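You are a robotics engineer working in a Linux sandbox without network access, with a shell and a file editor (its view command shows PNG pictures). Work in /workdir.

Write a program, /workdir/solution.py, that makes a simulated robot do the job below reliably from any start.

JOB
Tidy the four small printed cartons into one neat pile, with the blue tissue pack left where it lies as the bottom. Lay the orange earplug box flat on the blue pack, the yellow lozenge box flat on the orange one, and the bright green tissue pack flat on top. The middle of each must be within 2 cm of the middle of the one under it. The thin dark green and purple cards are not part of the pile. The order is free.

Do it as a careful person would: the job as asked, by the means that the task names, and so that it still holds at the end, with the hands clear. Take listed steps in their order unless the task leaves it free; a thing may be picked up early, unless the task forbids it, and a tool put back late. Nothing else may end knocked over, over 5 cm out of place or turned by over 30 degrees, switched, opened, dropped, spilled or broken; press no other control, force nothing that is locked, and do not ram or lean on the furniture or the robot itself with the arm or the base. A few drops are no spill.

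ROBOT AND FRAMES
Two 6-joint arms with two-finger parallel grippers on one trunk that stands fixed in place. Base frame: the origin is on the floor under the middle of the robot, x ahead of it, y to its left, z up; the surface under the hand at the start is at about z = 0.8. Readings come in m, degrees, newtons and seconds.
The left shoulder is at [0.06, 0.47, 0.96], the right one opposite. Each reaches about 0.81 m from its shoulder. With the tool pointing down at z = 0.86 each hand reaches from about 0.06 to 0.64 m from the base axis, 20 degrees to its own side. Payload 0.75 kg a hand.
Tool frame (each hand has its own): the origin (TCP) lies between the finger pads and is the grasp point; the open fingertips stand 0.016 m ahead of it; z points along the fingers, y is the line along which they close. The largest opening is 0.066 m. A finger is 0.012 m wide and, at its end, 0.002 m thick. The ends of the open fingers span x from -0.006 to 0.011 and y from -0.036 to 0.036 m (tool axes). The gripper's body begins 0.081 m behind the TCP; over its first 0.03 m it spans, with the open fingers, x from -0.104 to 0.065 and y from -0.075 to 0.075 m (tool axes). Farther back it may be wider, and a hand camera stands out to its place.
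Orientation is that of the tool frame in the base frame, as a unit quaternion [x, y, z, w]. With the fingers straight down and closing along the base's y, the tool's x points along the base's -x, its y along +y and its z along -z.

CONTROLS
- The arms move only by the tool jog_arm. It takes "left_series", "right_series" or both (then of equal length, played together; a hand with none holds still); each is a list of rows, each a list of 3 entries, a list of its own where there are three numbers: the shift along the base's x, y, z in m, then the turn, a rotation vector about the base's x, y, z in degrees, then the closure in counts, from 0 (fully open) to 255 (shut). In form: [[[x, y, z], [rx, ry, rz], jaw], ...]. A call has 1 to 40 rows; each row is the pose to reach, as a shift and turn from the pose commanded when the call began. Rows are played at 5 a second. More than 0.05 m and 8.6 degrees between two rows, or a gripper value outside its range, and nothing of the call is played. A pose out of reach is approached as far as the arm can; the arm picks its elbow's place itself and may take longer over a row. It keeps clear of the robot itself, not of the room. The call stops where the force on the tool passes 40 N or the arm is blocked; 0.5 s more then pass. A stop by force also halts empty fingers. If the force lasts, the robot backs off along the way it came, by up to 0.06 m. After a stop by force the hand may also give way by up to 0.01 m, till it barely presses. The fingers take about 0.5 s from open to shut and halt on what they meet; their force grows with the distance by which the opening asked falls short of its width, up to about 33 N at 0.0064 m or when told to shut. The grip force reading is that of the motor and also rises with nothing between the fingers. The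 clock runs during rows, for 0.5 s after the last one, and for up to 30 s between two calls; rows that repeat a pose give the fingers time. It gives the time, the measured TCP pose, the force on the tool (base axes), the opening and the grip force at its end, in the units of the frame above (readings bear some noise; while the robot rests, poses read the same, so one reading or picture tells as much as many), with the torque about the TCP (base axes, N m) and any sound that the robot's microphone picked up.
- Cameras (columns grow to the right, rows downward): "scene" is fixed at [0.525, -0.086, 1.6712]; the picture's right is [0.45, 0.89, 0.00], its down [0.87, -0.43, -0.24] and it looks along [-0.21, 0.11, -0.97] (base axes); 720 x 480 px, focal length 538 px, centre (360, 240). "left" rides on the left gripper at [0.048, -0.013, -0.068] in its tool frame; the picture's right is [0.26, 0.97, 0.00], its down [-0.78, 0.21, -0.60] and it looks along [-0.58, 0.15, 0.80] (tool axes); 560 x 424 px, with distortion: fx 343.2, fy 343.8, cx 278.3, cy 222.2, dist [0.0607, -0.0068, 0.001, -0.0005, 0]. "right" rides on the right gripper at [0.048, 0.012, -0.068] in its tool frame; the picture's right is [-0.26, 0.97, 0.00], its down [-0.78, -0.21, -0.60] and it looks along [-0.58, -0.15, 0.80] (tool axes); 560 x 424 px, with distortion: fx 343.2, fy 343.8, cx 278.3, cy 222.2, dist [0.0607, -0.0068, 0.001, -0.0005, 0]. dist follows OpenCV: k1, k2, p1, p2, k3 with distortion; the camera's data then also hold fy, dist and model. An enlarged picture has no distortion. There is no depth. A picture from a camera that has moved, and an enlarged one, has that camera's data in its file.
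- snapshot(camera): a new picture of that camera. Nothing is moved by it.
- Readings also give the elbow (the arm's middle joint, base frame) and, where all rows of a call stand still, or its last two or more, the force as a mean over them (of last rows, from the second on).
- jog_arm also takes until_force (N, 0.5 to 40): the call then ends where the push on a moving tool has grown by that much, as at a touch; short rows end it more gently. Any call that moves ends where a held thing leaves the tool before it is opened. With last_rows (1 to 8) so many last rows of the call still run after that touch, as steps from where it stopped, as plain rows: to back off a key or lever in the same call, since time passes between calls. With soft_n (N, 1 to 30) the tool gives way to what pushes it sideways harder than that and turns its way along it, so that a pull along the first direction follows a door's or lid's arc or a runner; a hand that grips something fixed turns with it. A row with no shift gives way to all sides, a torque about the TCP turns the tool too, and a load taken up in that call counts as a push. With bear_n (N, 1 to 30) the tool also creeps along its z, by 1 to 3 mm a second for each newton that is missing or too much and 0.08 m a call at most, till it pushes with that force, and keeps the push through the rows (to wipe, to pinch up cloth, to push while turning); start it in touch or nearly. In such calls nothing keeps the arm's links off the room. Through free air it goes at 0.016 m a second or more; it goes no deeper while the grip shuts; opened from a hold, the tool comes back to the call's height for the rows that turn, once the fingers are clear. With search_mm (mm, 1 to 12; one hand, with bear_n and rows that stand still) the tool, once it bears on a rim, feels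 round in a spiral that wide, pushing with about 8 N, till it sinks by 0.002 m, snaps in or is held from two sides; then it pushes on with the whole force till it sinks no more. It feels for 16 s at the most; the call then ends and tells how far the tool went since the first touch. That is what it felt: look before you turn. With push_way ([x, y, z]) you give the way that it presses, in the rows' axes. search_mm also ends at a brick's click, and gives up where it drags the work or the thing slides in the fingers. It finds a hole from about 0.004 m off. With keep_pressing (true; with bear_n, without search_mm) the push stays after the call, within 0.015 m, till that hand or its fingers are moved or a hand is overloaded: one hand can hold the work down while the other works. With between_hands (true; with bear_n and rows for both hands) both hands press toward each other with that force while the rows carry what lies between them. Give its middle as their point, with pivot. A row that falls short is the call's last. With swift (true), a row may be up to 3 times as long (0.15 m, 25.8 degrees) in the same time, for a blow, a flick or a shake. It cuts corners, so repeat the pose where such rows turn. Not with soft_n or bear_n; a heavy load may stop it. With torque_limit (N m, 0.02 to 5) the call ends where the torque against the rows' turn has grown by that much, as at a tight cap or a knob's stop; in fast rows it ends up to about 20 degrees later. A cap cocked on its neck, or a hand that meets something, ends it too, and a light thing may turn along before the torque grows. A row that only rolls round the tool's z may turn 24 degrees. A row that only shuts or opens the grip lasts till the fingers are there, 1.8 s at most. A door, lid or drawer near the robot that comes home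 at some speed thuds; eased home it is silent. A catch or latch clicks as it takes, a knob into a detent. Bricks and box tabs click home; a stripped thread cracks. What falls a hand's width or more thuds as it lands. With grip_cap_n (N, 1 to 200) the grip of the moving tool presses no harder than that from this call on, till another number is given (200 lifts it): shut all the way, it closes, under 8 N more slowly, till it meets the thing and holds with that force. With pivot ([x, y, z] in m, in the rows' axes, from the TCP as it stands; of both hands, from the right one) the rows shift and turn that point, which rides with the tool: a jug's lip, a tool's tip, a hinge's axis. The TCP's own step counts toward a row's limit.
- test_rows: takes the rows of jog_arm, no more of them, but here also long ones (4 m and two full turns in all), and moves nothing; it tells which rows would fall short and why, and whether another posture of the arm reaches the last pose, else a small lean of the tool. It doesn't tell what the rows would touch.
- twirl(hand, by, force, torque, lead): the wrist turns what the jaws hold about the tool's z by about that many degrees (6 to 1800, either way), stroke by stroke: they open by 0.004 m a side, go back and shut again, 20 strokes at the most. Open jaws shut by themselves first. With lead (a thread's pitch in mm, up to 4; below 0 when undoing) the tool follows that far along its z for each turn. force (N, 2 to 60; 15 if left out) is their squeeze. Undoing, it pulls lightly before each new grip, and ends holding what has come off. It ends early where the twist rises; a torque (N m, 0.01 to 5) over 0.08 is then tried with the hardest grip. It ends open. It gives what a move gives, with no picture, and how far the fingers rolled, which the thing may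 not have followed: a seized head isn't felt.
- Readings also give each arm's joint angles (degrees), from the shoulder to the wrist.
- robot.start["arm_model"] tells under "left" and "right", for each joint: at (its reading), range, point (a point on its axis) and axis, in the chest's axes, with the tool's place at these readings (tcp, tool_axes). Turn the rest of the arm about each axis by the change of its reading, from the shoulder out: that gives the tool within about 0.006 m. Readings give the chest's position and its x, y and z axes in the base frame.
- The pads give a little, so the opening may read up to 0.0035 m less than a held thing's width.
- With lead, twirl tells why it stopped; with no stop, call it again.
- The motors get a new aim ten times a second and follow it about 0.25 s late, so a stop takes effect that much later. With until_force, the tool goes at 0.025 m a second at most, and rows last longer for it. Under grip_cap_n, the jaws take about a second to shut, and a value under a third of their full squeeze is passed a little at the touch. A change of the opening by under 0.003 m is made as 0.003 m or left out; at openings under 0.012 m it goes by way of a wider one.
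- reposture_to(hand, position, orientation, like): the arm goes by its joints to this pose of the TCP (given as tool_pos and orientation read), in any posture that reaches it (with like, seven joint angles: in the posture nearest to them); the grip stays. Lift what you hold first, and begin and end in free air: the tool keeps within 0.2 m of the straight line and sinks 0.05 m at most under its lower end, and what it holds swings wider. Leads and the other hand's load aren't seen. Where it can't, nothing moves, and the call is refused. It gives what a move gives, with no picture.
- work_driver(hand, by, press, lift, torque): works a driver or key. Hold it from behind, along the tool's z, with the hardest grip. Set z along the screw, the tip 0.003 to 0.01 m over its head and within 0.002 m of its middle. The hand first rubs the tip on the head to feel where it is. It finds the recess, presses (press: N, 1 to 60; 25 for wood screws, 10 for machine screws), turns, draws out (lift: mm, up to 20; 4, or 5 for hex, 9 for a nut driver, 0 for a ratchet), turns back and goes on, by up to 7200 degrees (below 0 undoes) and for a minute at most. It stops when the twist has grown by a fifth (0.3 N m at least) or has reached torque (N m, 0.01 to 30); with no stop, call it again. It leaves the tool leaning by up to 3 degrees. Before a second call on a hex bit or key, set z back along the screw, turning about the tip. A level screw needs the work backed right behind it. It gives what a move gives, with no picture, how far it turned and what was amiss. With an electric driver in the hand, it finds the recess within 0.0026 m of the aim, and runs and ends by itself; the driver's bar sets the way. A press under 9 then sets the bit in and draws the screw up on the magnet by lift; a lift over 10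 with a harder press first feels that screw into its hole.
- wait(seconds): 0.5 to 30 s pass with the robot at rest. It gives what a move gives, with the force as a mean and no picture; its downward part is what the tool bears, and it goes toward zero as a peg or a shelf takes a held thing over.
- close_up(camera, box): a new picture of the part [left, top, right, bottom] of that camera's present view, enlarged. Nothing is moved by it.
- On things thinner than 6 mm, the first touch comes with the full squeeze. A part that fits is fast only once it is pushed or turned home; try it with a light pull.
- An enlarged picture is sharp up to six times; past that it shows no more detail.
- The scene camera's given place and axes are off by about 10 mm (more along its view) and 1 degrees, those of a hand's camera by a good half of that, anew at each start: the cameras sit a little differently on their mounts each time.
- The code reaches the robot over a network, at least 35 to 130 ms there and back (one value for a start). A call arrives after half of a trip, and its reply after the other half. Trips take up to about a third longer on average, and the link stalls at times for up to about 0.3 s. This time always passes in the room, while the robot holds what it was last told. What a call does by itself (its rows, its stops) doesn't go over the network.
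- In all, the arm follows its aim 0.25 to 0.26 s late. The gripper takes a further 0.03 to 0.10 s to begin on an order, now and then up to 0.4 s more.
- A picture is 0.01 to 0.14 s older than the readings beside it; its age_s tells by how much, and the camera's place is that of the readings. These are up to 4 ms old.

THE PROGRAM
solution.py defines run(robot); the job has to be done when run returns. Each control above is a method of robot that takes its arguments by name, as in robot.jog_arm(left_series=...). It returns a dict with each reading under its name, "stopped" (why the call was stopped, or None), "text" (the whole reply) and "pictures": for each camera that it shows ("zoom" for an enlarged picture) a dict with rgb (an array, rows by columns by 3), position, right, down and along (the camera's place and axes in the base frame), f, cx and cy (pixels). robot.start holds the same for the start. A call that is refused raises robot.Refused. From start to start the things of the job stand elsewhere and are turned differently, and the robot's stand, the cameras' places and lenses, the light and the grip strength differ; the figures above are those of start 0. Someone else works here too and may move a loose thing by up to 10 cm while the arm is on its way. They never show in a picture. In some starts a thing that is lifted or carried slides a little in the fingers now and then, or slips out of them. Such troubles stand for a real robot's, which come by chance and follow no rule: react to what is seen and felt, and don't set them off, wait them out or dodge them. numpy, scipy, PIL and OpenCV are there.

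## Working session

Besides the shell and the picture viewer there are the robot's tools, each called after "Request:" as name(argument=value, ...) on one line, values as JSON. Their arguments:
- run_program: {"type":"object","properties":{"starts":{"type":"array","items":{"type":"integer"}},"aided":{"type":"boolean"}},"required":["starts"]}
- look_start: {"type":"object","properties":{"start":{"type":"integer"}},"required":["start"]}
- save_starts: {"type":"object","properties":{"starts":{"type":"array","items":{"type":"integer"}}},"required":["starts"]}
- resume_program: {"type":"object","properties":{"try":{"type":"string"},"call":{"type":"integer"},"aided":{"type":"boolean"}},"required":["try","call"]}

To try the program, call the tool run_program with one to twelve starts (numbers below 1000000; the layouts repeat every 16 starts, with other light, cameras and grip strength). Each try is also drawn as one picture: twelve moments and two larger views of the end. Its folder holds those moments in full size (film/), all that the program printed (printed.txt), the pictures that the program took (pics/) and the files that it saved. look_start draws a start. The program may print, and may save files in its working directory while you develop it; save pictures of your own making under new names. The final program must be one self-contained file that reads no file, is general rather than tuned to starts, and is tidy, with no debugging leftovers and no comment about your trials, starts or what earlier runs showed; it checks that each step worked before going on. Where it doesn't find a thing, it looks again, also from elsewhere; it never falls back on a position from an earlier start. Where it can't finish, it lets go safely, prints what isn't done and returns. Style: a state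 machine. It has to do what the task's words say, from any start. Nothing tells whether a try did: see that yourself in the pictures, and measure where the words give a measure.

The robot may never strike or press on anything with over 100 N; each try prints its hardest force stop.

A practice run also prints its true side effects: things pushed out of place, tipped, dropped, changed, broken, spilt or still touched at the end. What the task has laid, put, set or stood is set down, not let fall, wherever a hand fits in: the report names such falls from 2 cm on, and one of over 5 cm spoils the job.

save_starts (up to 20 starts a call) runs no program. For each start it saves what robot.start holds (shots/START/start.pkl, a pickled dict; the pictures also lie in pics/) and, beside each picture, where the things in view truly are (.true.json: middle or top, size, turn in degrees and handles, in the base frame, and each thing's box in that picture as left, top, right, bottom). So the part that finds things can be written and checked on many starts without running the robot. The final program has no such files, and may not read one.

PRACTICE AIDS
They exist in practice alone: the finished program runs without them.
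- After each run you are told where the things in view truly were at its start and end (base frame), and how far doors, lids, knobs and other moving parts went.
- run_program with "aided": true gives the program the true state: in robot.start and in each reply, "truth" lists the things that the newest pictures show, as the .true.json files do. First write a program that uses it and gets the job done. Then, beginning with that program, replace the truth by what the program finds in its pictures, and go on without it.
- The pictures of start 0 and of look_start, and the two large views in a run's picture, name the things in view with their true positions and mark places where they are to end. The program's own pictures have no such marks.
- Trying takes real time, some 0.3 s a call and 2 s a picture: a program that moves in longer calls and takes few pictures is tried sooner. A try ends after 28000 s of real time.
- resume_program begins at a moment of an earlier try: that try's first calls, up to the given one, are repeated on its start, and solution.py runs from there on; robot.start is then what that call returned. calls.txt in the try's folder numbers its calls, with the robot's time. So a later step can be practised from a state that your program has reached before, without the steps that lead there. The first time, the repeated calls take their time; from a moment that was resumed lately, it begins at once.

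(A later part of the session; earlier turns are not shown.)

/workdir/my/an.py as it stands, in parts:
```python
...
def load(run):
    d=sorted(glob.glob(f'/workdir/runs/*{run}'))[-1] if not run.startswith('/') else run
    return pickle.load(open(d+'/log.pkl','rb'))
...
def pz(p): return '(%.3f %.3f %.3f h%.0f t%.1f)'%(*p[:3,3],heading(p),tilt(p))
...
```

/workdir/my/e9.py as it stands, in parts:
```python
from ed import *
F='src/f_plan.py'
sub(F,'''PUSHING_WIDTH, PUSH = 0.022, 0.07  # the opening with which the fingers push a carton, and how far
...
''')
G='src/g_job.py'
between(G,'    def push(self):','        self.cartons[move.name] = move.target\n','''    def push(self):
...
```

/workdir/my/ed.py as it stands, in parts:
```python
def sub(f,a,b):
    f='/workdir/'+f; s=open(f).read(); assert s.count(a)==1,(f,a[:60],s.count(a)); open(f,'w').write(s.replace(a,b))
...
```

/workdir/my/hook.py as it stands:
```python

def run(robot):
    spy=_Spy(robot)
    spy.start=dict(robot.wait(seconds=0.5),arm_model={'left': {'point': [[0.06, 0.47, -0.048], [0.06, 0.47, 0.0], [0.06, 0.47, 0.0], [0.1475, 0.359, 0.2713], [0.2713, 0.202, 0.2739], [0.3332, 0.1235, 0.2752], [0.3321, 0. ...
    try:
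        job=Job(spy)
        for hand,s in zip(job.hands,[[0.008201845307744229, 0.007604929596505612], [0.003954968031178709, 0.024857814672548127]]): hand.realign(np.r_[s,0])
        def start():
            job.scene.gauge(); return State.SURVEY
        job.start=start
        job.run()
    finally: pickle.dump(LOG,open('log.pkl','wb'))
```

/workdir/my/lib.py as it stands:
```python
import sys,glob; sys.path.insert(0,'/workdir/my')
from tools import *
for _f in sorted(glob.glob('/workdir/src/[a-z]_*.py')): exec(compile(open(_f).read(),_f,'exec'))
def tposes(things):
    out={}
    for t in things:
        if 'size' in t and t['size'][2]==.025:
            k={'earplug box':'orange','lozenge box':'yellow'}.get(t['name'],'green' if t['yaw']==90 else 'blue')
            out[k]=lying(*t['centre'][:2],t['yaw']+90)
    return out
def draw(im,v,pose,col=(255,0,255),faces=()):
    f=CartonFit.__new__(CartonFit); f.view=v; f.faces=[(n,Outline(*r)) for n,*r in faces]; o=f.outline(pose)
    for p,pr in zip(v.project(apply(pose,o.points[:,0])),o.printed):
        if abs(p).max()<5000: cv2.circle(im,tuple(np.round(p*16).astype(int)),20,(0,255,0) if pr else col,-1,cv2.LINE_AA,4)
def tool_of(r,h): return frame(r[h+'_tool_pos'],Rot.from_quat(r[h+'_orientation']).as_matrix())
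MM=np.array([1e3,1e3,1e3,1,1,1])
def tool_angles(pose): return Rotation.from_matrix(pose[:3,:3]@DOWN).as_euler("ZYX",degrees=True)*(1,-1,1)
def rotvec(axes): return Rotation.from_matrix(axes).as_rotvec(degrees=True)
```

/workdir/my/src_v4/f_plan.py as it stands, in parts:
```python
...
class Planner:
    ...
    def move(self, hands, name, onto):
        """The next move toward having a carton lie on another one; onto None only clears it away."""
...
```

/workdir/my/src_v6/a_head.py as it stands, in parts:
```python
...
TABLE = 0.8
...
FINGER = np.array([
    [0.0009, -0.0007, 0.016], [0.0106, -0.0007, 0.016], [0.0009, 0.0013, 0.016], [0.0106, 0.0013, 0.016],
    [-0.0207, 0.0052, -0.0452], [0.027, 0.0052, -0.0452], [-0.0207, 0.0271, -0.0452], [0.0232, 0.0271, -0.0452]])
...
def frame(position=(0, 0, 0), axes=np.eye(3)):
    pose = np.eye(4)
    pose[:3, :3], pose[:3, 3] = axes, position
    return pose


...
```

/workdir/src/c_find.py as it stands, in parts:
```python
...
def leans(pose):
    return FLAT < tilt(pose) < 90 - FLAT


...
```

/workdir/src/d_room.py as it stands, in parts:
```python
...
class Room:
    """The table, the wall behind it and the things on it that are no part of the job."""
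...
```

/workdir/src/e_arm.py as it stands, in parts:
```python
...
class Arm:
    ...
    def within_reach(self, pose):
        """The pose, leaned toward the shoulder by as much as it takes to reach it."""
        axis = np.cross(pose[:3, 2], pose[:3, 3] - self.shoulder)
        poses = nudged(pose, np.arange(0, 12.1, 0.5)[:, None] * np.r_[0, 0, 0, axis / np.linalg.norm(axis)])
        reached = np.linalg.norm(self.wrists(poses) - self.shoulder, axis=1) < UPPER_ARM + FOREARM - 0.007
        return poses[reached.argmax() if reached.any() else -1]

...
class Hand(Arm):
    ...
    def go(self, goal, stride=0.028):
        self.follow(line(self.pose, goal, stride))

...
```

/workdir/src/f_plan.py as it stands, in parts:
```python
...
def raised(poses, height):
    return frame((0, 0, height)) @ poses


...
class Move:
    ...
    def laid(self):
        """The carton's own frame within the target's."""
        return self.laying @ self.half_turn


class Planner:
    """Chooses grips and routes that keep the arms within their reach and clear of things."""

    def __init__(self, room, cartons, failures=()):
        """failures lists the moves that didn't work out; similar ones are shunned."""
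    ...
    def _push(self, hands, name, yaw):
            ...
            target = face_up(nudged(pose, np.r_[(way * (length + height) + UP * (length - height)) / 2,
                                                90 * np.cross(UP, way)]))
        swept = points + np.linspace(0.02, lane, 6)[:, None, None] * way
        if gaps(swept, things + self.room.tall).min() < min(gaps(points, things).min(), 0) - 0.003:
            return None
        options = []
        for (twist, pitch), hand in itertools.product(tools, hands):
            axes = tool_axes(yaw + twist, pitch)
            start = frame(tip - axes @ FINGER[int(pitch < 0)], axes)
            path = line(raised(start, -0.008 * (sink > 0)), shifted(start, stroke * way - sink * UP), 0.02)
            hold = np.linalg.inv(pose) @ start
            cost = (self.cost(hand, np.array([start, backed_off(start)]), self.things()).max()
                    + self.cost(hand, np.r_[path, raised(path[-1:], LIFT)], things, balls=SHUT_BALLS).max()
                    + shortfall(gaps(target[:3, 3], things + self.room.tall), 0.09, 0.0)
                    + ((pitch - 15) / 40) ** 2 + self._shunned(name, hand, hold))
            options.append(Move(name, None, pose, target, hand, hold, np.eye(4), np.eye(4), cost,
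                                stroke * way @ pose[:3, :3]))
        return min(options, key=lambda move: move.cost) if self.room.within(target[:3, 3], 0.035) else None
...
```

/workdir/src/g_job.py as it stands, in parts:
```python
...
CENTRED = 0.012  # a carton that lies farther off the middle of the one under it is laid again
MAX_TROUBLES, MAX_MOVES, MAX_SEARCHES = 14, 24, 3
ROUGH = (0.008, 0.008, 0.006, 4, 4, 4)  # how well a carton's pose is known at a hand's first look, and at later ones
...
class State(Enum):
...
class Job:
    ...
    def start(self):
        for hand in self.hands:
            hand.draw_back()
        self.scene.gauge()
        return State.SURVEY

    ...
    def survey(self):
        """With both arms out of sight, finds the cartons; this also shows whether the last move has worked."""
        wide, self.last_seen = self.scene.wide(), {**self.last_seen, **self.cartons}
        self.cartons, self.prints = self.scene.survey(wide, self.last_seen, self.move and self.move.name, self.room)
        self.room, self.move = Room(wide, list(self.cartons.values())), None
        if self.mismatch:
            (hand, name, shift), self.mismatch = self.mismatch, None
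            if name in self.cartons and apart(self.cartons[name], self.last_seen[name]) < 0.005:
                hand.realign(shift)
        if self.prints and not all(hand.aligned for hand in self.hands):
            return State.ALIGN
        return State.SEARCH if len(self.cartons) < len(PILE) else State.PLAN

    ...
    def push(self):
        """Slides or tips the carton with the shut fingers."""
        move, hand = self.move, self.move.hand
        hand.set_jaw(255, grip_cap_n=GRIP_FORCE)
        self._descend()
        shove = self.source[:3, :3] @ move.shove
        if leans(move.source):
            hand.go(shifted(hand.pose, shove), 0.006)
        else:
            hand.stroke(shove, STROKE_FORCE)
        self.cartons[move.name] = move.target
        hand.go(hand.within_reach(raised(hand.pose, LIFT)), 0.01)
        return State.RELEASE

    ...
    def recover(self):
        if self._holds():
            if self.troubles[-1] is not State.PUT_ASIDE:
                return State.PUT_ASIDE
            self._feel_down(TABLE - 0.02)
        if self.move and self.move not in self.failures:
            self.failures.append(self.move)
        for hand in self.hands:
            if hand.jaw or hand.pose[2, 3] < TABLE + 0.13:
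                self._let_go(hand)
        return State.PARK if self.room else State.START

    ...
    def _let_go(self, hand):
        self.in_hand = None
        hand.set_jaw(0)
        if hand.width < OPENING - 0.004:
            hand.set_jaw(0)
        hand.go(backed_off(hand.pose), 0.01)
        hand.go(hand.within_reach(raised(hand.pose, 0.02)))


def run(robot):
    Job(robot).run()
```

```bash
cd /workdir; cat src/d_scene.py src/d_room.py; cat my/build.sh; cat my/sab2.py; cat my/mkresume.py; cat my/q8.py
```

```text
# ---------------------------------------------------------------- the fixed camera

def moved_along(cartons, rider, seen):
    """The cartons' poses if all those that touched one of them have been moved with it to where it is seen."""
    old = cartons[rider]
    yaw = (heading(seen) - heading(old) + 90) % 180 - 90
    motion = frame((*seen[:2, 3], old[2, 3]), turn("z", yaw)) @ frame(-old[:3, 3])
    return {name: motion @ pose if overlap(pose, old) else pose for name, pose in cartons.items()}


class SceneCamera:
    """The camera above the table. Its frame is the one in which the job is planned."""

    def __init__(self, robot):
        self.robot, self.shift = robot, np.zeros(3)

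    def _view(self, picture, wood=None):
        return View({**picture, "position": picture["position"] + self.shift}, wood)

    def wide(self):
        return self._view(self.robot.snapshot(camera="scene")["pictures"]["scene"])

    def close(self, wide, place):
        """An enlarged view of this place, as bright as the wide one."""
        size = np.array(wide.hidden.shape[::-1])
        half = np.array([1.5, 1.0]) * 0.075 * wide.f / np.linalg.norm(place - wide.eye)
        middle = np.clip(wide.project(place), half, size - half)
        left, top, right, bottom = part = np.r_[middle - half, middle + half].round().astype(int).tolist()
        picture = self.robot.close_up(camera="scene", box=part)["pictures"]["zoom"]
        gain = np.median(wide.rgb[top:bottom, left:right], (0, 1)) / np.maximum(np.median(picture["rgb"], (0, 1)), 1)
        return self._view({**picture, "rgb": picture["rgb"] * gain}, wide.wood)

    def gauge(self):
        """Corrects the camera's distance from the table by the size at which it shows the cartons."""
        wide, rises = self.wide(), []
        for name in PILE:
            for guess in CartonFit(wide, name).guesses(TABLE, ahead)[:1]:
                fit = CartonFit(self.close(wide, guess[:3, 3]), name)
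                pose = fit.refine(guess, guess, np.array([0.03, 0.03, 0.03, 0.02, 0.02, 5]), 10)
                if fit.judge(pose).sound:
                    rises.append(pose[2, 3] - TABLE - HALF[2])
        self.shift = self.shift - np.median(rises or [0.0]) * wide.pose[:3, 2] / wide.pose[2, 2]

    def _buried(self, wide, name, old, above):
        """The pose of a carton under others: the old one, unless its colour shows elsewhere."""
        fit = CartonFit(self.close(wide, old[:3, 3]), name, [corners(pose) for pose in above])
        return old if fit.cover(old, any_shade=True) > 0.75 else fit.near(old, (0.016, 0.016, 0.001, 0.1, 0.1, 15)).pose

    def survey(self, wide, earlier, handled, room):
        """The cartons' poses and the prints of the uncovered ones, from the top down, given where they lay before."""
        levels = {name: level_of(earlier[name]) if name in earlier else 0 for name in PILE}
        cartons, prints = {}, {}
        for name in sorted(PILE, key=lambda name: (name != handled, -levels[name])):
            above = name in earlier and lying_over(earlier[name], cartons)
            if above:
                cartons[name] = self._buried(wide, name, earlier[name], above)
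                continue
            things = [(pose, HALF) for other, pose in {**earlier, **cartons}.items()
                      if other != name and tilt(pose) < FLAT
                      and (other not in cartons or level_of(pose) <= levels[name])]
            found = locate(wide, lambda place: self.close(wide, place), name, earlier.get(name),
                           things + (room.low if room else []), room.allows if room else ahead)
            if found:
                cartons[name], prints[name] = found
        for lost, rider in itertools.product(set(earlier) - set(cartons), set(earlier) & set(cartons)):
            if overlap(earlier[lost], earlier[rider]) and apart(cartons[rider], earlier[rider]) > 0.02:
                return self.survey(wide, moved_along(earlier, rider, cartons[rider]), None, room)
        return cartons, prints

    def has_moved(self, name, pose, room):
        """Whether a carton plainly lies at another place nearby, and shows its colour where it had none before."""
        fit = CartonFit(self.wide(), name)
        strayed = fit.own & ~fit.view.silhouette(corners(pose, 0.004))
        sightings = [fit.around(place, pose[2, 3] - HALF[2], np.eye(3)) for place in fit.patches(pose[2, 3] + HALF[2])
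                     if room.allows(place) and 0.02 < apart(frame(place), pose) < 0.15]
        return any(seen.sound and seen.support > 0.7 and strayed[fit.view.silhouette(corners(seen.pose))].mean() > 0.15
                   for seen in sightings)

# ---------------------------------------------------------------- the room

GAME_HEIGHT, DESK_HEIGHT, CLUTTER_HEIGHT = 0.43, 0.09, 0.028  # the arcade game, its key desk, the calculator
TABLE_DEPTH, GAME_DEPTH, DESK_DEPTH = 0.42, 0.27, 0.37  # how far their fronts stand from the wall


def box(low, high, pose=np.eye(4)):
    """An obstacle as its pose and half sizes."""
    low, high = np.array(low, float), np.array(high, float)
    return pose @ frame((low + high) / 2), (high - low) / 2


def gaps(points, obstacles):
    """The distance from each point to the nearest obstacle, negative within one."""
    least = np.full(points.shape[:-1], np.inf)
    for pose, half in obstacles:
        x, y, z = (abs(points @ axis - axis @ pose[:3, 3]) - size for axis, size in zip(pose[:3, :3].T, half))
        outside = np.sqrt(np.maximum(x, 0) ** 2 + np.maximum(y, 0) ** 2 + np.maximum(z, 0) ** 2)
        least = np.minimum(least, outside + np.minimum(np.maximum(np.maximum(x, y), z), 0))
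    return least


def overhead(view, layer, x, y, height):
    """A picture layer as it lies on a level plane; NaN where the camera doesn't see."""
    pixels = view.project(np.stack([x, y, np.full_like(x, height)], axis=-1)).astype(np.float32)
    return cv2.remap(layer.astype(np.float32), pixels[..., 0], pixels[..., 1], cv2.INTER_LINEAR,
                     borderMode=cv2.BORDER_CONSTANT, borderValue=np.nan)


def find_table(view):
    """A frame on the table's back edge, x toward the wall, from whichever of its long edges are in sight."""
    wood = np.minimum(view.chroma, 0.4) * view.hue_near(57, 20)
    cell, kernel = 0.002, np.r_[np.ones(6), 0, -np.ones(6)][None] / 6
    depth, across = np.meshgrid(np.arange(0.1, 0.85, cell), np.arange(-0.25, 0.4, 0.005))
    span, edges = round(TABLE_DEPTH / cell), []
    for yaw in np.arange(-4, 4.1, 0.5):
        x = depth - across * np.tan(np.radians(yaw))
        back, front = (np.nan_to_num(cv2.filter2D(overhead(view, layer, x, across, TABLE), -1, kernel)).mean(0)
                       for layer in (wood, wood * ramp(view.light, -1.0, -0.3)))
        rating = back[span:] - 0.3 * front[:-span]
        edges.append((rating.max(), yaw, depth[0, span + rating.argmax()]))
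    _, yaw, back = max(edges)
    return frame((back, 0, TABLE), turn("z", yaw))


def game_boxes(edge, side):
    return [box((-GAME_DEPTH, side - 0.3, 0), (0, side, GAME_HEIGHT), edge),
            box((-DESK_DEPTH, side - 0.3, 0), (0, side, DESK_HEIGHT), edge)]


def find_game(view, edge, cartons):
    """The y, in the edge's frame, of the arcade game's inner side. Unseen, it is taken to stand just out of sight."""
    gold, navy = view.hue_near(80, 9) * (view.chroma > 0.7), view.hue_near(-99, 14) * (view.chroma > 0.25)
    mask = (gold > 0.5) | (navy > 0.5)
    for pose in cartons:
        mask &= ~view.silhouette(corners(pose, 0.005))
    mask = cv2.morphologyEx(mask.astype(np.uint8), cv2.MORPH_OPEN, np.ones((4, 4)))
    _, labels, stats, _ = cv2.connectedComponentsWithStats(mask)
    rows, columns = np.nonzero(mask & (stats[labels, cv2.CC_STAT_AREA] > 150))
    pixels = np.c_[columns, rows].astype(float)
    foot, top = (apply(np.linalg.inv(edge), view.on_level(pixels, TABLE + rise)) for rise in (0, GAME_HEIGHT))
    side = np.minimum(foot[:, 1], top[:, 1])[(foot[:, 0] < -0.03) & (foot[:, 1] < -0.1)]
    if len(side) > 150:
        return np.sort(side)[-15]
    side = min([-0.15] + [pose[1, 3] - 0.1 for pose in cartons])
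    while side > -0.5 and any(view.silhouette(apply(pose, SIGNS * half)).sum() > 600
                              for pose, half in game_boxes(edge, side)):
        side -= 0.01
    return side


def find_calculator(view, edge, cartons):
    """The calculator as an obstacle: a large pale thing on the table, full of dark print."""
    cell = 0.003
    x, y = np.meshgrid(np.arange(0.012 - TABLE_DEPTH, -0.02, cell), np.arange(-0.3, 0.7, cell))
    places = apply(edge, np.stack([x, y, 0 * x], axis=-1))
    pale = (view.chroma < 0.3) & (view.light > 0.1) & ((view.hue > 68) | (view.chroma < 0.08))
    for pose in cartons:
        pale &= ~view.silhouette(corners(pose, 0.004))
    pale, light = (overhead(view, layer, places[..., 0], places[..., 1], TABLE + 0.022) for layer in (pale, view.light))
    mask = cv2.morphologyEx((pale > 0.5).astype(np.uint8), cv2.MORPH_CLOSE, np.ones((3, 3)))
    outlines = cv2.findContours(cv2.morphologyEx(mask, cv2.MORPH_OPEN, np.ones((2, 2))),
                                cv2.RETR_EXTERNAL, cv2.CHAIN_APPROX_SIMPLE)[0]
    found = []
    for hull in map(cv2.convexHull, outlines):
        inside = cv2.fillConvexPoly(np.zeros_like(mask), hull, 1) > 0
        if inside.sum() * cell ** 2 > 0.003 and (light[inside] < 0).mean() > 0.05:
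            middle, size, yaw = cv2.minAreaRect(hull)
            pose = edge @ frame((x[0, 0] + middle[0] * cell, y[0, 0] + middle[1] * cell, 0), turn("z", yaw))
            half = np.array(size) * cell / 2 + 0.002
            found.append(box((*-half, 0), (*half, CLUTTER_HEIGHT), pose))
    return found


def ahead(place):
    """Whether a place lies before the robot, between its arms."""
    return 0.1 < place[0] < 0.8 and abs(place[1]) < 0.4


class Room:
    """The table, the wall behind it and the things on it that are no part of the job."""

    def __init__(self, view, cartons):
        self.edge = find_table(view)
        self.tall = ([box((0.004, -2, -1), (1, 2, 2), self.edge)]
                     + game_boxes(self.edge, find_game(view, self.edge, cartons)))
        self.low = find_calculator(view, self.edge, cartons)

    def within(self, place, margin):
        x = apply(np.linalg.inv(self.edge), place)[..., 0]
        return (x > margin - TABLE_DEPTH) & (x < -margin)

    def allows(self, place):
        """Whether a carton could be lying at this place."""
        return ahead(place) and self.within(place, -0.02) and gaps(place, self.tall + self.low) > 0.005

#!/bin/bash
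# build.sh [dev [extra.py]]
cd /workdir; cat src/[a-z]_*.py > solution.py
if [ "$1" = dev ]; then cat my/dev.py >> solution.py; [ -n "$2" ] && cat my/$2 >> solution.py; fi
python -c "import ast;ast.parse(open('/workdir/solution.py').read())"; wc -l solution.py

_set_down=Job.set_down; _done=set()
def _sab(self):
    m=self.move
    if not m.onto or m.name in _done: return _set_down(self)
    _done.add(m.name); hand=m.hand
    rng=np.random.default_rng(int(abs(self.robot.start['left_tool_pos'][0])*1e4)+len(_done))
    c=hand.pose@self.in_hand; P=self._planner(); opts=[]
    for k in range(40):
        d=[(0,rng.uniform(.028,.046)),(0,rng.uniform(.028,.046)),(rng.uniform(.045,.06),0),(rng.uniform(.03,.045),rng.uniform(.02,.035))][rng.integers(4)]*rng.choice((-1,1),2)
        sh=c[:3,:2]@d*(1,1,0); g=shifted(hand.pose,sh)
        if self.room.within(c[:3,3]+2.5*sh,0.03) and P.cost(hand,g[None],P.things(m.name))[0]<8: opts.append((d,g))
    if not opts: return _set_down(self)
    d,g=opts[0]; print('sabotage',m.name,d.round(3))
    hand.settle(g); hand.set_jaw(0); hand.set_jaw(0)
    self.troubles=self.troubles[:-1]
    self._check_hold()
Job.set_down=_sab

_locate=locate; _blind={}
def locate(view,closer,name,old,things,allowed):
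    if NOW['state']=='survey' and old is not None and level_of(old)==PILE.index(name)>0 and name in('orange','yellow'):
        out=_locate(view,closer,name,old,things,allowed)
        if out and level_of(out[0])==level_of(old) and name not in _blind:
            _blind[name]=1; print('blind',name); return None
        return out
    return _locate(view,closer,name,old,things,allowed)
# mkresume.py RUN call [extra hook text file] -> my/hook.py : Job goes on from a parked moment of that try
from an import *
L=load(sys.argv[1]); n=int(sys.argv[2]); k=sys.argv[1].split('start')[1]
st=pickle.load(open('/workdir/shots/0/start.pkl','rb'))
e=[e for e in L if e['kind']=='state' and e['n']<=n][-1]
open('hook.py','w').write(f'''
def run(robot):
    spy=_Spy(robot)
    spy.start=dict(robot.wait(seconds=0.5),arm_model={ {h:{'point':np.array(st['arm_model'][h]['point']).tolist()} for h in HANDS} })
    try:
        job=Job(spy)
        for hand,s in zip(job.hands,{e['corr'].reshape(2,2).tolist()}): hand.realign(np.r_[s,0])
        def start():
            job.scene.gauge(); return State.SURVEY
        job.start=start
        job.run()
    finally: pickle.dump(LOG,open('log.pkl','wb'))
''')
from an import *
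for run in sys.argv[1:]:
    L=load(run)
    for i,e in enumerate(L):
        if e['kind']=='state' and e['state']=='push':
            m=e['move']; s=[x for x in L[i:] if x['kind']=='survey'][0]
            print(run,e['n'],m['name'],pz(m['source']),'->',pz(m['target']),'got',m['name'] in s['cartons'] and pz(s['cartons'][m['name']]))
```

```bash
cd /workdir/my; python q8.py 026_start217; cat dev.py; cat an.py | head -60
```

```text
026_start217 287 yellow (0.533 0.063 0.826 h115 t90.0) -> (0.568 0.080 0.813 h115 t0.0) got (0.533 0.062 0.826 h115 t90.0)
026_start217 312 yellow (0.533 0.062 0.826 h115 t90.0) -> (0.568 0.079 0.813 h115 t0.0) got (0.536 0.060 0.826 h115 t90.0)
026_start217 335 yellow (0.536 0.060 0.826 h115 t90.0) -> (0.571 0.077 0.813 h115 t0.0) got (0.538 0.059 0.826 h115 t90.0)
026_start217 358 yellow (0.538 0.059 0.826 h115 t90.0) -> (0.572 0.075 0.813 h115 t0.0) got (0.540 0.057 0.826 h115 t90.0)
026_start217 381 yellow (0.540 0.057 0.826 h115 t90.0) -> (0.575 0.073 0.813 h115 t0.0) got (0.542 0.056 0.826 h115 t90.0)
026_start217 407 yellow (0.542 0.056 0.826 h115 t90.0) -> (0.577 0.072 0.813 h115 t0.0) got (0.544 0.053 0.826 h115 t90.0)
026_start217 430 yellow (0.544 0.053 0.826 h115 t90.0) -> (0.579 0.070 0.813 h115 t0.0) got (0.546 0.052 0.826 h115 t90.0)
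026_start217 454 yellow (0.546 0.052 0.826 h115 t90.0) -> (0.581 0.068 0.813 h115 t0.0) got (0.549 0.050 0.826 h115 t90.0)
026_start217 479 yellow (0.549 0.050 0.826 h115 t90.0) -> (0.584 0.066 0.813 h115 t0.0) got (0.550 0.048 0.826 h114 t90.0)
026_start217 505 yellow (0.550 0.048 0.826 h114 t90.0) -> (0.585 0.064 0.813 h114 t0.0) got (0.553 0.046 0.826 h114 t90.0)
026_start217 532 yellow (0.553 0.046 0.826 h114 t90.0) -> (0.588 0.062 0.813 h114 t0.0) got (0.553 0.045 0.826 h115 t90.0)
026_start217 557 yellow (0.553 0.045 0.826 h115 t90.0) -> (0.588 0.061 0.813 h115 t0.0) got (0.555 0.043 0.826 h114 t90.0)
026_start217 583 yellow (0.555 0.043 0.826 h114 t90.0) -> (0.590 0.059 0.813 h114 t0.0) got (0.558 0.040 0.826 h114 t90.0)
026_start217 606 yellow (0.558 0.040 0.826 h114 t90.0) -> (0.594 0.056 0.813 h114 t0.0) got (0.562 0.037 0.826 h114 t90.0)
026_start217 629 yellow (0.562 0.037 0.826 h114 t90.0) -> (0.597 0.053 0.813 h114 t0.0) got (0.566 0.034 0.826 h114 t90.0)
026_start217 653 yellow (0.566 0.034 0.826 h114 t90.0) -> (0.601 0.050 0.813 h114 t0.0) got (0.571 0.037 0.813 h114 t0.0)
026_start217 677 yellow (0.571 0.037 0.813 h114 t0.0) -> (0.542 0.101 0.813 h114 t0.0) got (0.547 0.098 0.813 h114 t0.0)


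# ---------------- development harness (not part of the final program)
import pickle, time, traceback
LOG=[]; NOW={}
def _rec(kind,**k): LOG.append(dict(kind=kind,t=NOW.get('t'),n=NOW.get('n'),state=NOW.get('state'),**k))
class _Spy:
    def __init__(s,robot): s._r=robot; s.start=robot.start; s.Refused=robot.Refused; NOW['n']=0
    def __getattr__(s,name):
        f=getattr(s._r,name)
        def call(**k):
            NOW['n']+=1; r=f(**k); NOW['t']=r.get('t',NOW.get('t'))
            if 'left_wrist_force' in r: NOW['F']={h:np.array(r[h+'_wrist_force']) for h in HANDS}
            if 'truth' in r: NOW['truth']=r['truth']
            _rec('call',name=name,args=k,reply={a:b for a,b in r.items() if a not in('pictures','text','truth')},
                 truth=[t for t in r.get('truth',[]) if t.get('size',[0,0,0])[2]==.025 or 'pack' in t['name'] or 'box' in t['name']],
                 pics={c:dict(p,rgb=cv2.imencode('.png',p['rgb'])[1]) for c,p in r.get('pictures',{}).items()})
            return r
        return call
def _wrap(cls,name,after):
    f=getattr(cls,name)
    def g(self,*a,**k):
        out=f(self,*a,**k); after(self,out,*a,**k); return out
    setattr(cls,name,g)
_wrap(CartonFit,'__init__',lambda s,out,view,name,*a,**k:setattr(s,'_name',name))
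def _sv(s): return None if s is None else dict(pose=s.pose,support=s.support,seen=s.seen,printed=s.printed,ridges=s.ridges,fill=s.fill,cover=s.cover)
_wrap(CartonFit,'near',lambda s,out,prior,spread:_rec('near',prior=prior,spread=spread,cam=s.view.pose,name=s._name,faces=[(n,f.points,f.inward,f.rim,f.change) for n,f in s.faces],**_sv(out)))
_wrap(CartonFit,'at_rest',lambda s,out,pose,things:_rec('rest',prior=pose,cam=s.view.pose,name=s._name,**_sv(out)))
_wrap(SceneCamera,'survey',lambda s,out,wide,earlier,handled,room:_rec('survey',cartons=dict(out[0]),earlier=dict(earlier),handled=handled,room=room and dict(room.__dict__),corr=np.zeros(3)))
_wrap(Hand,'look',lambda s,out:_rec('look',hand=s.name,tool=s.pose,mount=s.mount,ms=s.mount_support,width=s.width))
_wrap(Hand,'follow',lambda s,out,path:_rec('follow',hand=s.name,goal=path[-1],pose=s.pose,force=NOW.get('F',{}).get(s.name),rows=len(path)))
def _state(name):
    f=getattr(Job,name)
    def g(self):
        NOW['state']=name
        try: return f(self)
        finally:
            m=self.move
            _rec('state',cartons=dict(self.cartons),in_hand=self.in_hand,source=self.source,target=self.target,corr=np.r_[self.hands[0].shift[:2],self.hands[1].shift[:2]],
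                 room=self.room and dict(self.room.__dict__),move=m and dict(m.__dict__,hand=m.hand.name))
    setattr(Job,name,g)
for _s in State:
    if _s is not State.END: _state(_s.name.lower())
_wrap(HeldFit,'track',lambda s,out,pose,down:_rec('track',prior=pose,pose=out))
#HOOK
def run(robot):
    try: Job(_Spy(robot)).run()
    finally: pickle.dump(LOG,open('log.pkl','wb'))
from lib import *
import sys
def load(run):
    d=sorted(glob.glob(f'/workdir/runs/*{run}'))[-1] if not run.startswith('/') else run
    return pickle.load(open(d+'/log.pkl','rb'))
def pic(e):
    p=list(e['pics'].values())[0]; return dict(p,rgb=cv2.imdecode(p['rgb'],1))
def f6(v): return '['+' '.join('%.1f'%x for x in v*MM)+']'
def pz(p): return '(%.3f %.3f %.3f h%.0f t%.1f)'%(*p[:3,3],heading(p),tilt(p))
def dump(L,lo=0,hi=10**9,kinds=('near','survey','follow','state','look')):
    for e in L:
        if not lo<=e['n']<=hi or e['kind'] not in kinds: continue
        h=f"{e['n']:3d} {e['state'][:6]:6s} "
        k=e['kind']
        if k=='near': print(h,'near d',f6(step_between(e['prior'],e['pose'])),'sup %.2f seen %.2f prn %.2f fill %.2f cov %.2f'%(e['support'],e['seen'],e.get('printed',0),e['fill'],e['cover']))
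        if k=='survey': print(h,' '.join(n[0]+pz(p) for n,p in e['cartons'].items()))
        if k=='follow': print(h,'move',e['hand'][0],e['rows'],'err',f6(step_between(e['goal'],e['pose'])),'z %.4f'%e['pose'][2,3],'F',e['force'])
        if k=='look': print(h,'look',e['hand'][0],'ms %.2f'%e['ms'],pz(e['tool']))
        if k=='state' and e['state'] in('plan','align'): 
            m=e['move']; print(h,'corr',e['corr'].round(3),m and (m['name'],m['onto'],m['hand'],'p%.0f'%tool_angles(m['hold'])[1],'c%.1f'%m['cost']))
def overlays(L,ns,path='a.png',cols=3,scale=.8):
    ims=[]
    for n in ns:
        c=[e for e in L if e['n']==n and e['kind']=='call'][0]
        v=View(pic(c)); im=gam(v.rgb.clip(0,255),.8).copy()
        for e in L:
            if e['n']==n and e['kind']=='near': v.pose=e['cam']; draw(im,v,e['prior'],(0,255,255)); draw(im,v,e['pose'],faces=e.get('faces',()))
        if c['state']=='survey':
            e=[e for e in L if e['n']>=n and e['kind']=='survey'][0]; v.pose=shifted(View(pic(c)).pose,e['corr'])
            for p in e['cartons'].values(): draw(im,v,p)
        cv2.putText(im,f"{n} {c['state']}",(5,20),0,.6,(255,255,255),2); ims.append(im)
    grid(ims,cols,path,scale)
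if __name__=='__main__':
    L=load(sys.argv[1]); a=sys.argv[2:]
    if a and a[0]=='pic': overlays(L,[int(x) for x in a[1:]])
    else: dump(L,*[int(x) for x in a[:2]],**({'kinds':a[2].split(',')} if len(a)>2 else {}))
```

```bash
cd /workdir/my; cat > q9.py <<'E'
from an import *
L=load(sys.argv[1]); lo,hi=map(int,sys.argv[2:4])
for e in L:
    if e['kind']=='call' and lo<=e['n']<=hi and e['name']=='jog_arm':
        h='left' if 'left_series' in e['args'] else 'right'; r=e['reply']
        print(e['n'],e['state'],h,len(e['args'][h+'_series']),np.round(e['args'][h+'_series'][-1][0],4),'t',r['t'],r[h+'_tool_pos'],r[h+'_wrist_force'],r[h+'_joint angles'],r['stopped'],r.get('sound'))
    if e['kind']=='state' and lo<=e['n']<=hi and e['state'] in('approach','push'):
        m=e['move']; print(e['state'],pz(e['source']),'goal',(e['source']@m['hold'])[:3].round(3).tolist(),'corr',e['corr'].round(4),'cost',m['cost'])
E
python q9.py 026_start217 272 290; python q9.py 026_start217 640 656
```

```text
275 approach left 11 [ 0.2416 -0.0938 -0.0005] t 371.6 [0.2365, 0.172, 0.9476] [-6.4, 12.2, -1.2] [64.8, -5.2, 0.0, 119.4, -11.6, 55.0, 20.2] None None
276 approach left 11 [ 0.2645 -0.087  -0.0159] t 374.4 [0.4991, 0.0811, 0.9261] [-13.3, 13.9, 0.5] [46.6, 29.5, 0.0, 80.4, -23.4, 40.4, 41.1] None None
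278 approach left 3 [-0.002   0.0037 -0.024 ] t 376.0 [0.5005, 0.0837, 0.9097] [3.5, -3.8, 6.3] [46.2, 30.1, 0.0, 83.2, -25.3, 36.1, 42.1] None None
279 approach left 2 [ 0.0012 -0.0063  0.0047] t 377.0 [0.5014, 0.0806, 0.9085] [-13.6, 14.8, -0.1] [46.3, 30.6, 0.0, 82.6, -25.4, 36.0, 42.4] None None
281 approach left 3 [ 0.0064 -0.     -0.0227] t 379.1 [0.5086, 0.0767, 0.891] [1.6, -4.2, 6.4] [46.2, 32.7, 0.0, 83.6, -30.2, 31.3, 45.6] None None
approach (0.531 0.061 0.825 h114 t88.3) goal [[-0.74, 0.365, 0.564, 0.527], [0.292, 0.931, -0.22, 0.067], [-0.605, 0.002, -0.796, 0.872]] corr [ 0.0039 -0.0041  0.0063 -0.0098] cost 0.47892840576911166
283 push left 3 [0. 0. 0.] t 384.9 [0.5093, 0.0783, 0.8872] [2.3, -3.3, 4.6] [46.1, 33.1, 0.0, 83.7, -30.5, 31.2, 45.9] None None
284 push left 4 [ 0.0178 -0.0085 -0.0087] t 386.3 [0.5249, 0.0715, 0.8773] [-15.6, 15.5, 0.9] [45.2, 37.0, 0.0, 78.2, -27.0, 33.0, 42.7] None None
285 push left 2 [-0.0051  0.0013 -0.0109] t 387.3 [0.5252, 0.0725, 0.8719] [5.6, -6.2, 6.8] [45.2, 37.4, 0.0, 78.6, -28.2, 32.2, 43.6] None None
286 push left 16 [0.0366 0.016  0.0012] t 391.1 [0.5564, 0.0888, 0.8591] [-16.7, 15.4, 1.0] [41.3, 40.9, 0.0, 74.5, -23.3, 31.7, 35.9] None None
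287 push left 5 [ 0.0039 -0.0033  0.0597] t 392.7 [0.559, 0.0875, 0.89] [-2.5, 1.9, -9.5] [41.3, 38.9, 0.0, 71.8, -20.6, 36.2, 32.6] None None
push (0.531 0.061 0.825 h114 t88.3) goal [[-0.74, 0.365, 0.564, 0.527], [0.292, 0.931, -0.22, 0.067], [-0.605, 0.002, -0.796, 0.872]] corr [ 0.0039 -0.0041  0.0063 -0.0098] cost 0.47892840576911166
288 release left 3 [0. 0. 0.] t 394.3 [0.5598, 0.0869, 0.8926] [1.5, -2.0, -6.9] [41.3, 38.8, 0.0, 71.5, -20.5, 36.4, 32.5] None None
289 release left 6 [-0.0333  0.0136  0.0301] t 396.1 [0.5311, 0.0983, 0.9303] [16.6, -14.6, -1.8] [42.5, 30.5, 0.0, 78.7, -21.1, 37.8, 34.0] None None
290 release left 2 [ 0.002  -0.0024  0.0269] t 397.1 [0.5317, 0.0971, 0.9495] [-1.9, 2.1, -8.8] [42.5, 29.4, 0.0, 76.7, -19.8, 40.5, 32.1] None None
641 approach left 8 [ 0.1838 -0.0702  0.0004] t 1033.9 [0.1819, 0.1976, 0.9525] [-5.4, 11.2, -2.1] [68.3, -8.0, 0.0, 120.2, -3.9, 66.9, -56.5] None None
642 approach left 8 [ 0.1788 -0.0649 -0.0148] t 1036.1 [0.357, 0.1329, 0.9352] [-11.7, 13.3, -1.9] [51.8, 16.5, 0.0, 92.6, -8.0, 64.5, -109.3] None None
643 approach left 8 [ 0.1755 -0.0775 -0.0028] t 1038.3 [0.5332, 0.0524, 0.9295] [-22.2, 20.9, -4.3] [44.4, 44.4, 0.0, 49.8, -10.7, 62.6, -153.8] None None
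645 approach left 3 [ 0.0019 -0.0007 -0.0174] t 1039.8 [0.5369, 0.0533, 0.9121] [-19.7, 20.1, -4.2] [44.4, 46.3, 0.0, 49.6, -11.8, 61.9, -152.6] None None
647 approach left 3 [ 0.0061 -0.0034 -0.0188] t 1041.3 [0.5411, 0.0483, 0.8936] [-23.7, 22.5, -3.7] [44.3, 49.7, 0.0, 46.4, -11.2, 62.5, -153.2] None None
648 approach left 2 [ 0.0029  0.0009 -0.0006] t 1042.3 [0.5431, 0.0488, 0.8926] [-22.3, 21.9, -2.0] [44.3, 50.1, 0.0, 45.9, -11.5, 62.6, -153.3] None None
approach (0.566 0.035 0.826 h115 t89.9) goal [[0.852, -0.35, 0.39, 0.556], [-0.325, -0.937, -0.13, 0.042], [0.411, -0.016, -0.912, 0.87]] corr [ 0.0039 -0.0041  0.0063 -0.0098] cost 3.360887086008413
650 push left 3 [0. 0. 0.] t 1047.8 [0.5445, 0.0483, 0.8923] [4.2, -4.6, 3.9] [44.2, 50.5, 0.0, 45.3, -11.5, 62.7, -153.3] None None
651 push left 4 [ 0.0087 -0.0032 -0.0211] t 1049.2 [0.5519, 0.0452, 0.8715] [-22.8, 23.0, 0.2] [44.0, 53.8, 0.0, 42.9, -11.9, 61.8, -153.2] None None
652 push left 16 [0.0364 0.0166 0.0001] t 1053.0 [0.5892, 0.0615, 0.845] [-28.0, 24.6, -0.7] [40.4, 61.4, 0.0, 33.2, -10.3, 62.8, -157.7] None None
653 push left 5 [ 0.     -0.0007  0.0574] t 1054.8 [0.5879, 0.0637, 0.8703] [-2.9, 3.3, -7.8] [40.2, 60.7, 0.0, 29.7, -9.6, 67.7, -158.6] None None
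push (0.566 0.035 0.826 h115 t89.9) goal [[0.852, -0.35, 0.39, 0.556], [-0.325, -0.937, -0.13, 0.042], [0.411, -0.016, -0.912, 0.87]] corr [ 0.0039 -0.0041  0.0063 -0.0098] cost 3.360887086008413
654 release left 3 [0. 0. 0.] t 1056.4 [0.5892, 0.0629, 0.8763] [-6.7, 4.9, -1.6] [40.2, 59.8, 0.0, 30.4, -9.7, 66.9, -158.6] stopped in row 2 (left hand): the force on the tool passed its limit at 40 N (the readings are from after the stop); the commanded pose is now the measured one None
655 recover left 3 [0. 0. 0.] t 1057.5 [0.5852, 0.0658, 0.8599] [28.4, -25.3, -1.0] [40.2, 59.8, 0.0, 33.2, -9.7, 65.5, -158.4] None None
656 recover left 6 [-0.0195  0.0047  0.0712] t 1059.3 [0.5714, 0.0688, 0.9306] [29.5, -23.5, 1.3] [40.9, 50.1, 0.0, 39.1, -9.8, 66.9, -158.0] None None
```

```bash
cd /workdir/my; cp -r ../src src_v7; cat ed.py; python - <<'E'
from ed import *
sub('src/f_plan.py','''            start = frame(tip - axes @ FINGER[int(pitch < 0)], axes)
''','''            touching = FINGER[0] if leans(pose) or pitch < 0 else FINGER[1]
            start = frame(tip - axes @ touching, axes)
''')
sub('src/f_plan.py','''        return self.laying @ self.half_turn

''','''        return self.laying @ self.half_turn

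    def achieved(self, cartons):
        """Whether these poses show the carton at its target."""
        return self.name in cartons and (abs(cartons[self.name] - self.target)[:3, 3] < (0.02, 0.02, 0.007)).all()

''')
sub('src/g_job.py','''        self.room, self.move = Room(wide''','''        if self.move and not self.move.achieved(self.cartons):
            self.failures.append(self.move)
        self.room, self.move = Room(wide''')
sub('src/g_job.py','''        if self.move and self.move not in self.failures:
            self.failures.append(self.move)
        for hand in self.hands:
            if hand.jaw or hand.pose[2, 3] < TABLE + 0.13:
                self._let_go(hand)
        return State.PARK if''','''        self._free_hands()
        return State.PARK if''')
sub('src/g_job.py','''        for hand in self.hands:
            if hand.jaw or hand.pose[2, 3] < TABLE + 0.13:
                self._let_go(hand)
        return State.END''','''        self._free_hands()
        return State.END''')
sub('src/g_job.py','''        self.failures.append(self.move)
        hand.go(''','''        hand.go(''')
sub('src/g_job.py','''        hand.go(hand.within_reach(raised(hand.pose, 0.02)))
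''','''        hand.go(hand.within_reach(raised(hand.pose, 0.02)))

    def _free_hands(self):
        for hand in self.hands:
            if hand.jaw or hand.pose[2, 3] < TABLE + 0.13:
                self._let_go(hand)
''')
sub('src/g_job.py','= 14, 24, 3','= 14, 30, 3')
E
diff -r src_v7 ../src; python an.py 026_start217 255 276 survey,state; sed -n 265,280p ../runs/026_start217/calls.txt | cut -c1-150
```

```text
def sub(f,a,b):
    f='/workdir/'+f; s=open(f).read(); assert s.count(a)==1,(f,a[:60],s.count(a)); open(f,'w').write(s.replace(a,b))
def between(f,a,z,b):
    """replace from the start of a up to (not including) z"""
    f='/workdir/'+f; s=open(f).read(); assert s.count(a)==1,(f,a[:60],s.count(a)); i=s.index(a); j=s.index(z,i+1) if z else len(s); open(f,'w').write(s[:i]+b+s[j:])
diff -r src_v7/f_plan.py ../src/f_plan.py
102a103,106
>     def achieved(self, cartons):
>         """Whether these poses show the carton at its target."""
>         return self.name in cartons and (abs(cartons[self.name] - self.target)[:3, 3] < (0.02, 0.02, 0.007)).all()
> 
216c220,221
<             start = frame(tip - axes @ FINGER[int(pitch < 0)], axes)
---
>             touching = FINGER[0] if leans(pose) or pitch < 0 else FINGER[1]
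>             start = frame(tip - axes @ touching, axes)
diff -r src_v7/g_job.py ../src/g_job.py
7c7
< MAX_TROUBLES, MAX_MOVES, MAX_SEARCHES = 14, 24, 3
---
> MAX_TROUBLES, MAX_MOVES, MAX_SEARCHES = 14, 30, 3
95a96,97
>         if self.move and not self.move.achieved(self.cartons):
>             self.failures.append(self.move)
224,228c226
<         if self.move and self.move not in self.failures:
<             self.failures.append(self.move)
<         for hand in self.hands:
<             if hand.jaw or hand.pose[2, 3] < TABLE + 0.13:
<                 self._let_go(hand)
---
>         self._free_hands()
234d231
<         self.failures.append(self.move)
247,249c244
<         for hand in self.hands:
<             if hand.jaw or hand.pose[2, 3] < TABLE + 0.13:
<                 self._let_go(hand)
---
>         self._free_hands()
366a362,366
> 
>     def _free_hands(self):
>         for hand in self.hands:
>             if hand.jaw or hand.pose[2, 3] < TABLE + 0.13:
>                 self._let_go(hand)
274 survey  y(0.533 0.063 0.826 h115 t90.0) o(0.487 0.048 0.838 h119 t0.0) b(0.484 0.050 0.813 h119 t0.0) g(0.295 -0.003 0.813 h0 t0.0)
274 plan    corr [ 0.004 -0.004  0.006 -0.01 ] ('yellow', None, 'left', 'p-35', 'c0.5')
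265 351.3 s jog_arm
266 353.3 s jog_arm
267 354.3 s jog_arm
268 357.3 s jog_arm
269 360.1 s jog_arm
270 360.2 s snapshot
271 360.5 s close_up
272 364.7 s close_up
273 365.0 s close_up
274 365.3 s close_up
275 371.6 s jog_arm
276 374.4 s jog_arm
277 374.5 s snapshot
278 376.0 s jog_arm
279 377.0 s jog_arm
280 377.1 s snapshot
```

```bash
cd /workdir/my; python mkresume.py 026_start217 269 && ./build.sh dev hook.py; ls ../runs/026_start217
```

```text
1671 solution.py
calls.txt
film
film.png
log.pkl
pics
printed.txt
solution.py
```

Request:
resume_program(try="026_start217", call=269, aided=true)

```text
start 217: the program ran to its end; ended at 592 s after 110 calls; force stops 0; side effects: none; picture: runs/027_start217/film.png
truly, at the start (base frame, m): earplug box middle [0.429, -0.111, 0.812], turned 90.0 degrees; tissue pack middle [0.481, 0.059, 0.812], turned 30.0 degrees; lozenge box middle [0.48, 0.205, 0.812], turned 90.0 degrees; tissue pack middle [0.292, 0.007, 0.812], turned 90.0 degrees; calculator minus key middle [0.323, 0.279, 0.824], slid to -0.0 (shut 0.0, open 0.002); calculator plus key middle [0.291, 0.279, 0.824], slid to -0.0 (shut 0.0, open 0.002); calculator times key middle [0.355, 0.279, 0.824], slid to -0.0 (shut 0.0, open 0.002); calculator divide key middle [0.387, 0.279, 0.824], slid to -0.0 (shut 0.0, open 0.002); calculator three key middle [0.323, 0.313, 0.824], slid to -0.0 (shut 0.0, open 0.002); calculator equals key middle [0.291, 0.313, 0.824], slid to -0.0 (shut 0.0, open 0.002); calculator six key middle [0.355, 0.313, 0.824], slid to -0.0 (shut 0.0, open 0.002); calculator nine key middle [0.387, 0.313, 0.824], slid to -0.0 (shut 0.0, open 0.002); calculator two key middle [0.323, 0.347, 0.824], slid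 to -0.0 (shut 0.0, open 0.002); calculator middle [0.37, 0.33, 0.811], turned -90.0 degrees; calculator zero key middle [0.291, 0.347, 0.824], slid to -0.0 (shut 0.0, open 0.002); calculator five key middle [0.355, 0.347, 0.824], slid to -0.0 (shut 0.0, open 0.002)
truly, at the end (base frame, m): earplug box middle [0.481, 0.056, 0.837], turned 29.0 degrees; tissue pack middle [0.48, 0.059, 0.812], turned 29.0 degrees; lozenge box middle [0.527, 0.072, 0.826], turned -70.0 degrees; tissue pack middle [0.292, 0.007, 0.812], turned 90.0 degrees; calculator plus key middle [0.29, 0.282, 0.824], slid to -0.0 (shut 0.0, open 0.002); calculator equals key middle [0.291, 0.316, 0.824], slid to -0.0 (shut 0.0, open 0.002); calculator zero key middle [0.291, 0.35, 0.824], slid to -0.0 (shut 0.0, open 0.002); calculator minus key middle [0.322, 0.282, 0.824], slid to -0.0 (shut 0.0, open 0.002); calculator three key middle [0.323, 0.316, 0.824], slid to -0.0 (shut 0.0, open 0.002); calculator two key middle [0.323, 0.35, 0.824], slid to -0.0 (shut 0.0, open 0.002); calculator times key middle [0.354, 0.282, 0.824], slid to -0.0 (shut 0.0, open 0.002); calculator six key middle [0.355, 0.316, 0.824], slid to -0.0 (shut 0.0, open 0.002); calculator five key middle [0.355, 0.35, 0.824], slid to -0.0 (shut 0.0, open 0.002); calculator four key middle [0.355, 0.384, 0.824], slid to -0.0 (shut 0.0, open 0.002); calculator middle [0.37, 0.333, 0.811], turned -90.0 degrees; calculator divide key middle [0.386, 0.282, 0.824], slid to -0.0 (shut 0.0, open 0.002)
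truly, parts that move: calculator minus key slides from 0 (shut) to 2 (open) mm: -0 at the start, -0 to -0 on the way, -0 at the end; calculator plus key slides from 0 (shut) to 2 (open) mm: -0 at the start, -0 to -0 on the way, -0 at the end; calculator times key slides from 0 (shut) to 2 (open) mm: -0 at the start, -0 to -0 on the way, -0 at the end; calculator divide key slides from 0 (shut) to 2 (open) mm: -0 at the start, -0 to -0 on the way, -0 at the end; calculator three key slides from 0 (shut) to 2 (open) mm: -0 at the start, -0 to -0 on the way, -0 at the end; calculator equals key slides from 0 (shut) to 2 (open) mm: -0 at the start, -0 to -0 on the way, -0 at the end; calculator six key slides from 0 (shut) to 2 (open) mm: -0 at the start, -0 to -0 on the way, -0 at the end; calculator nine key slides from 0 (shut) to 2 (open) mm: -0 at the start, -0 to -0 on the way, -0 at the end
SEARCH: not in sight: blue
SEARCH: not in sight: blue
Not done: the orange carton isn't on the pile, the yellow carton isn't on the pile, the green carton isn't on the pile.
```

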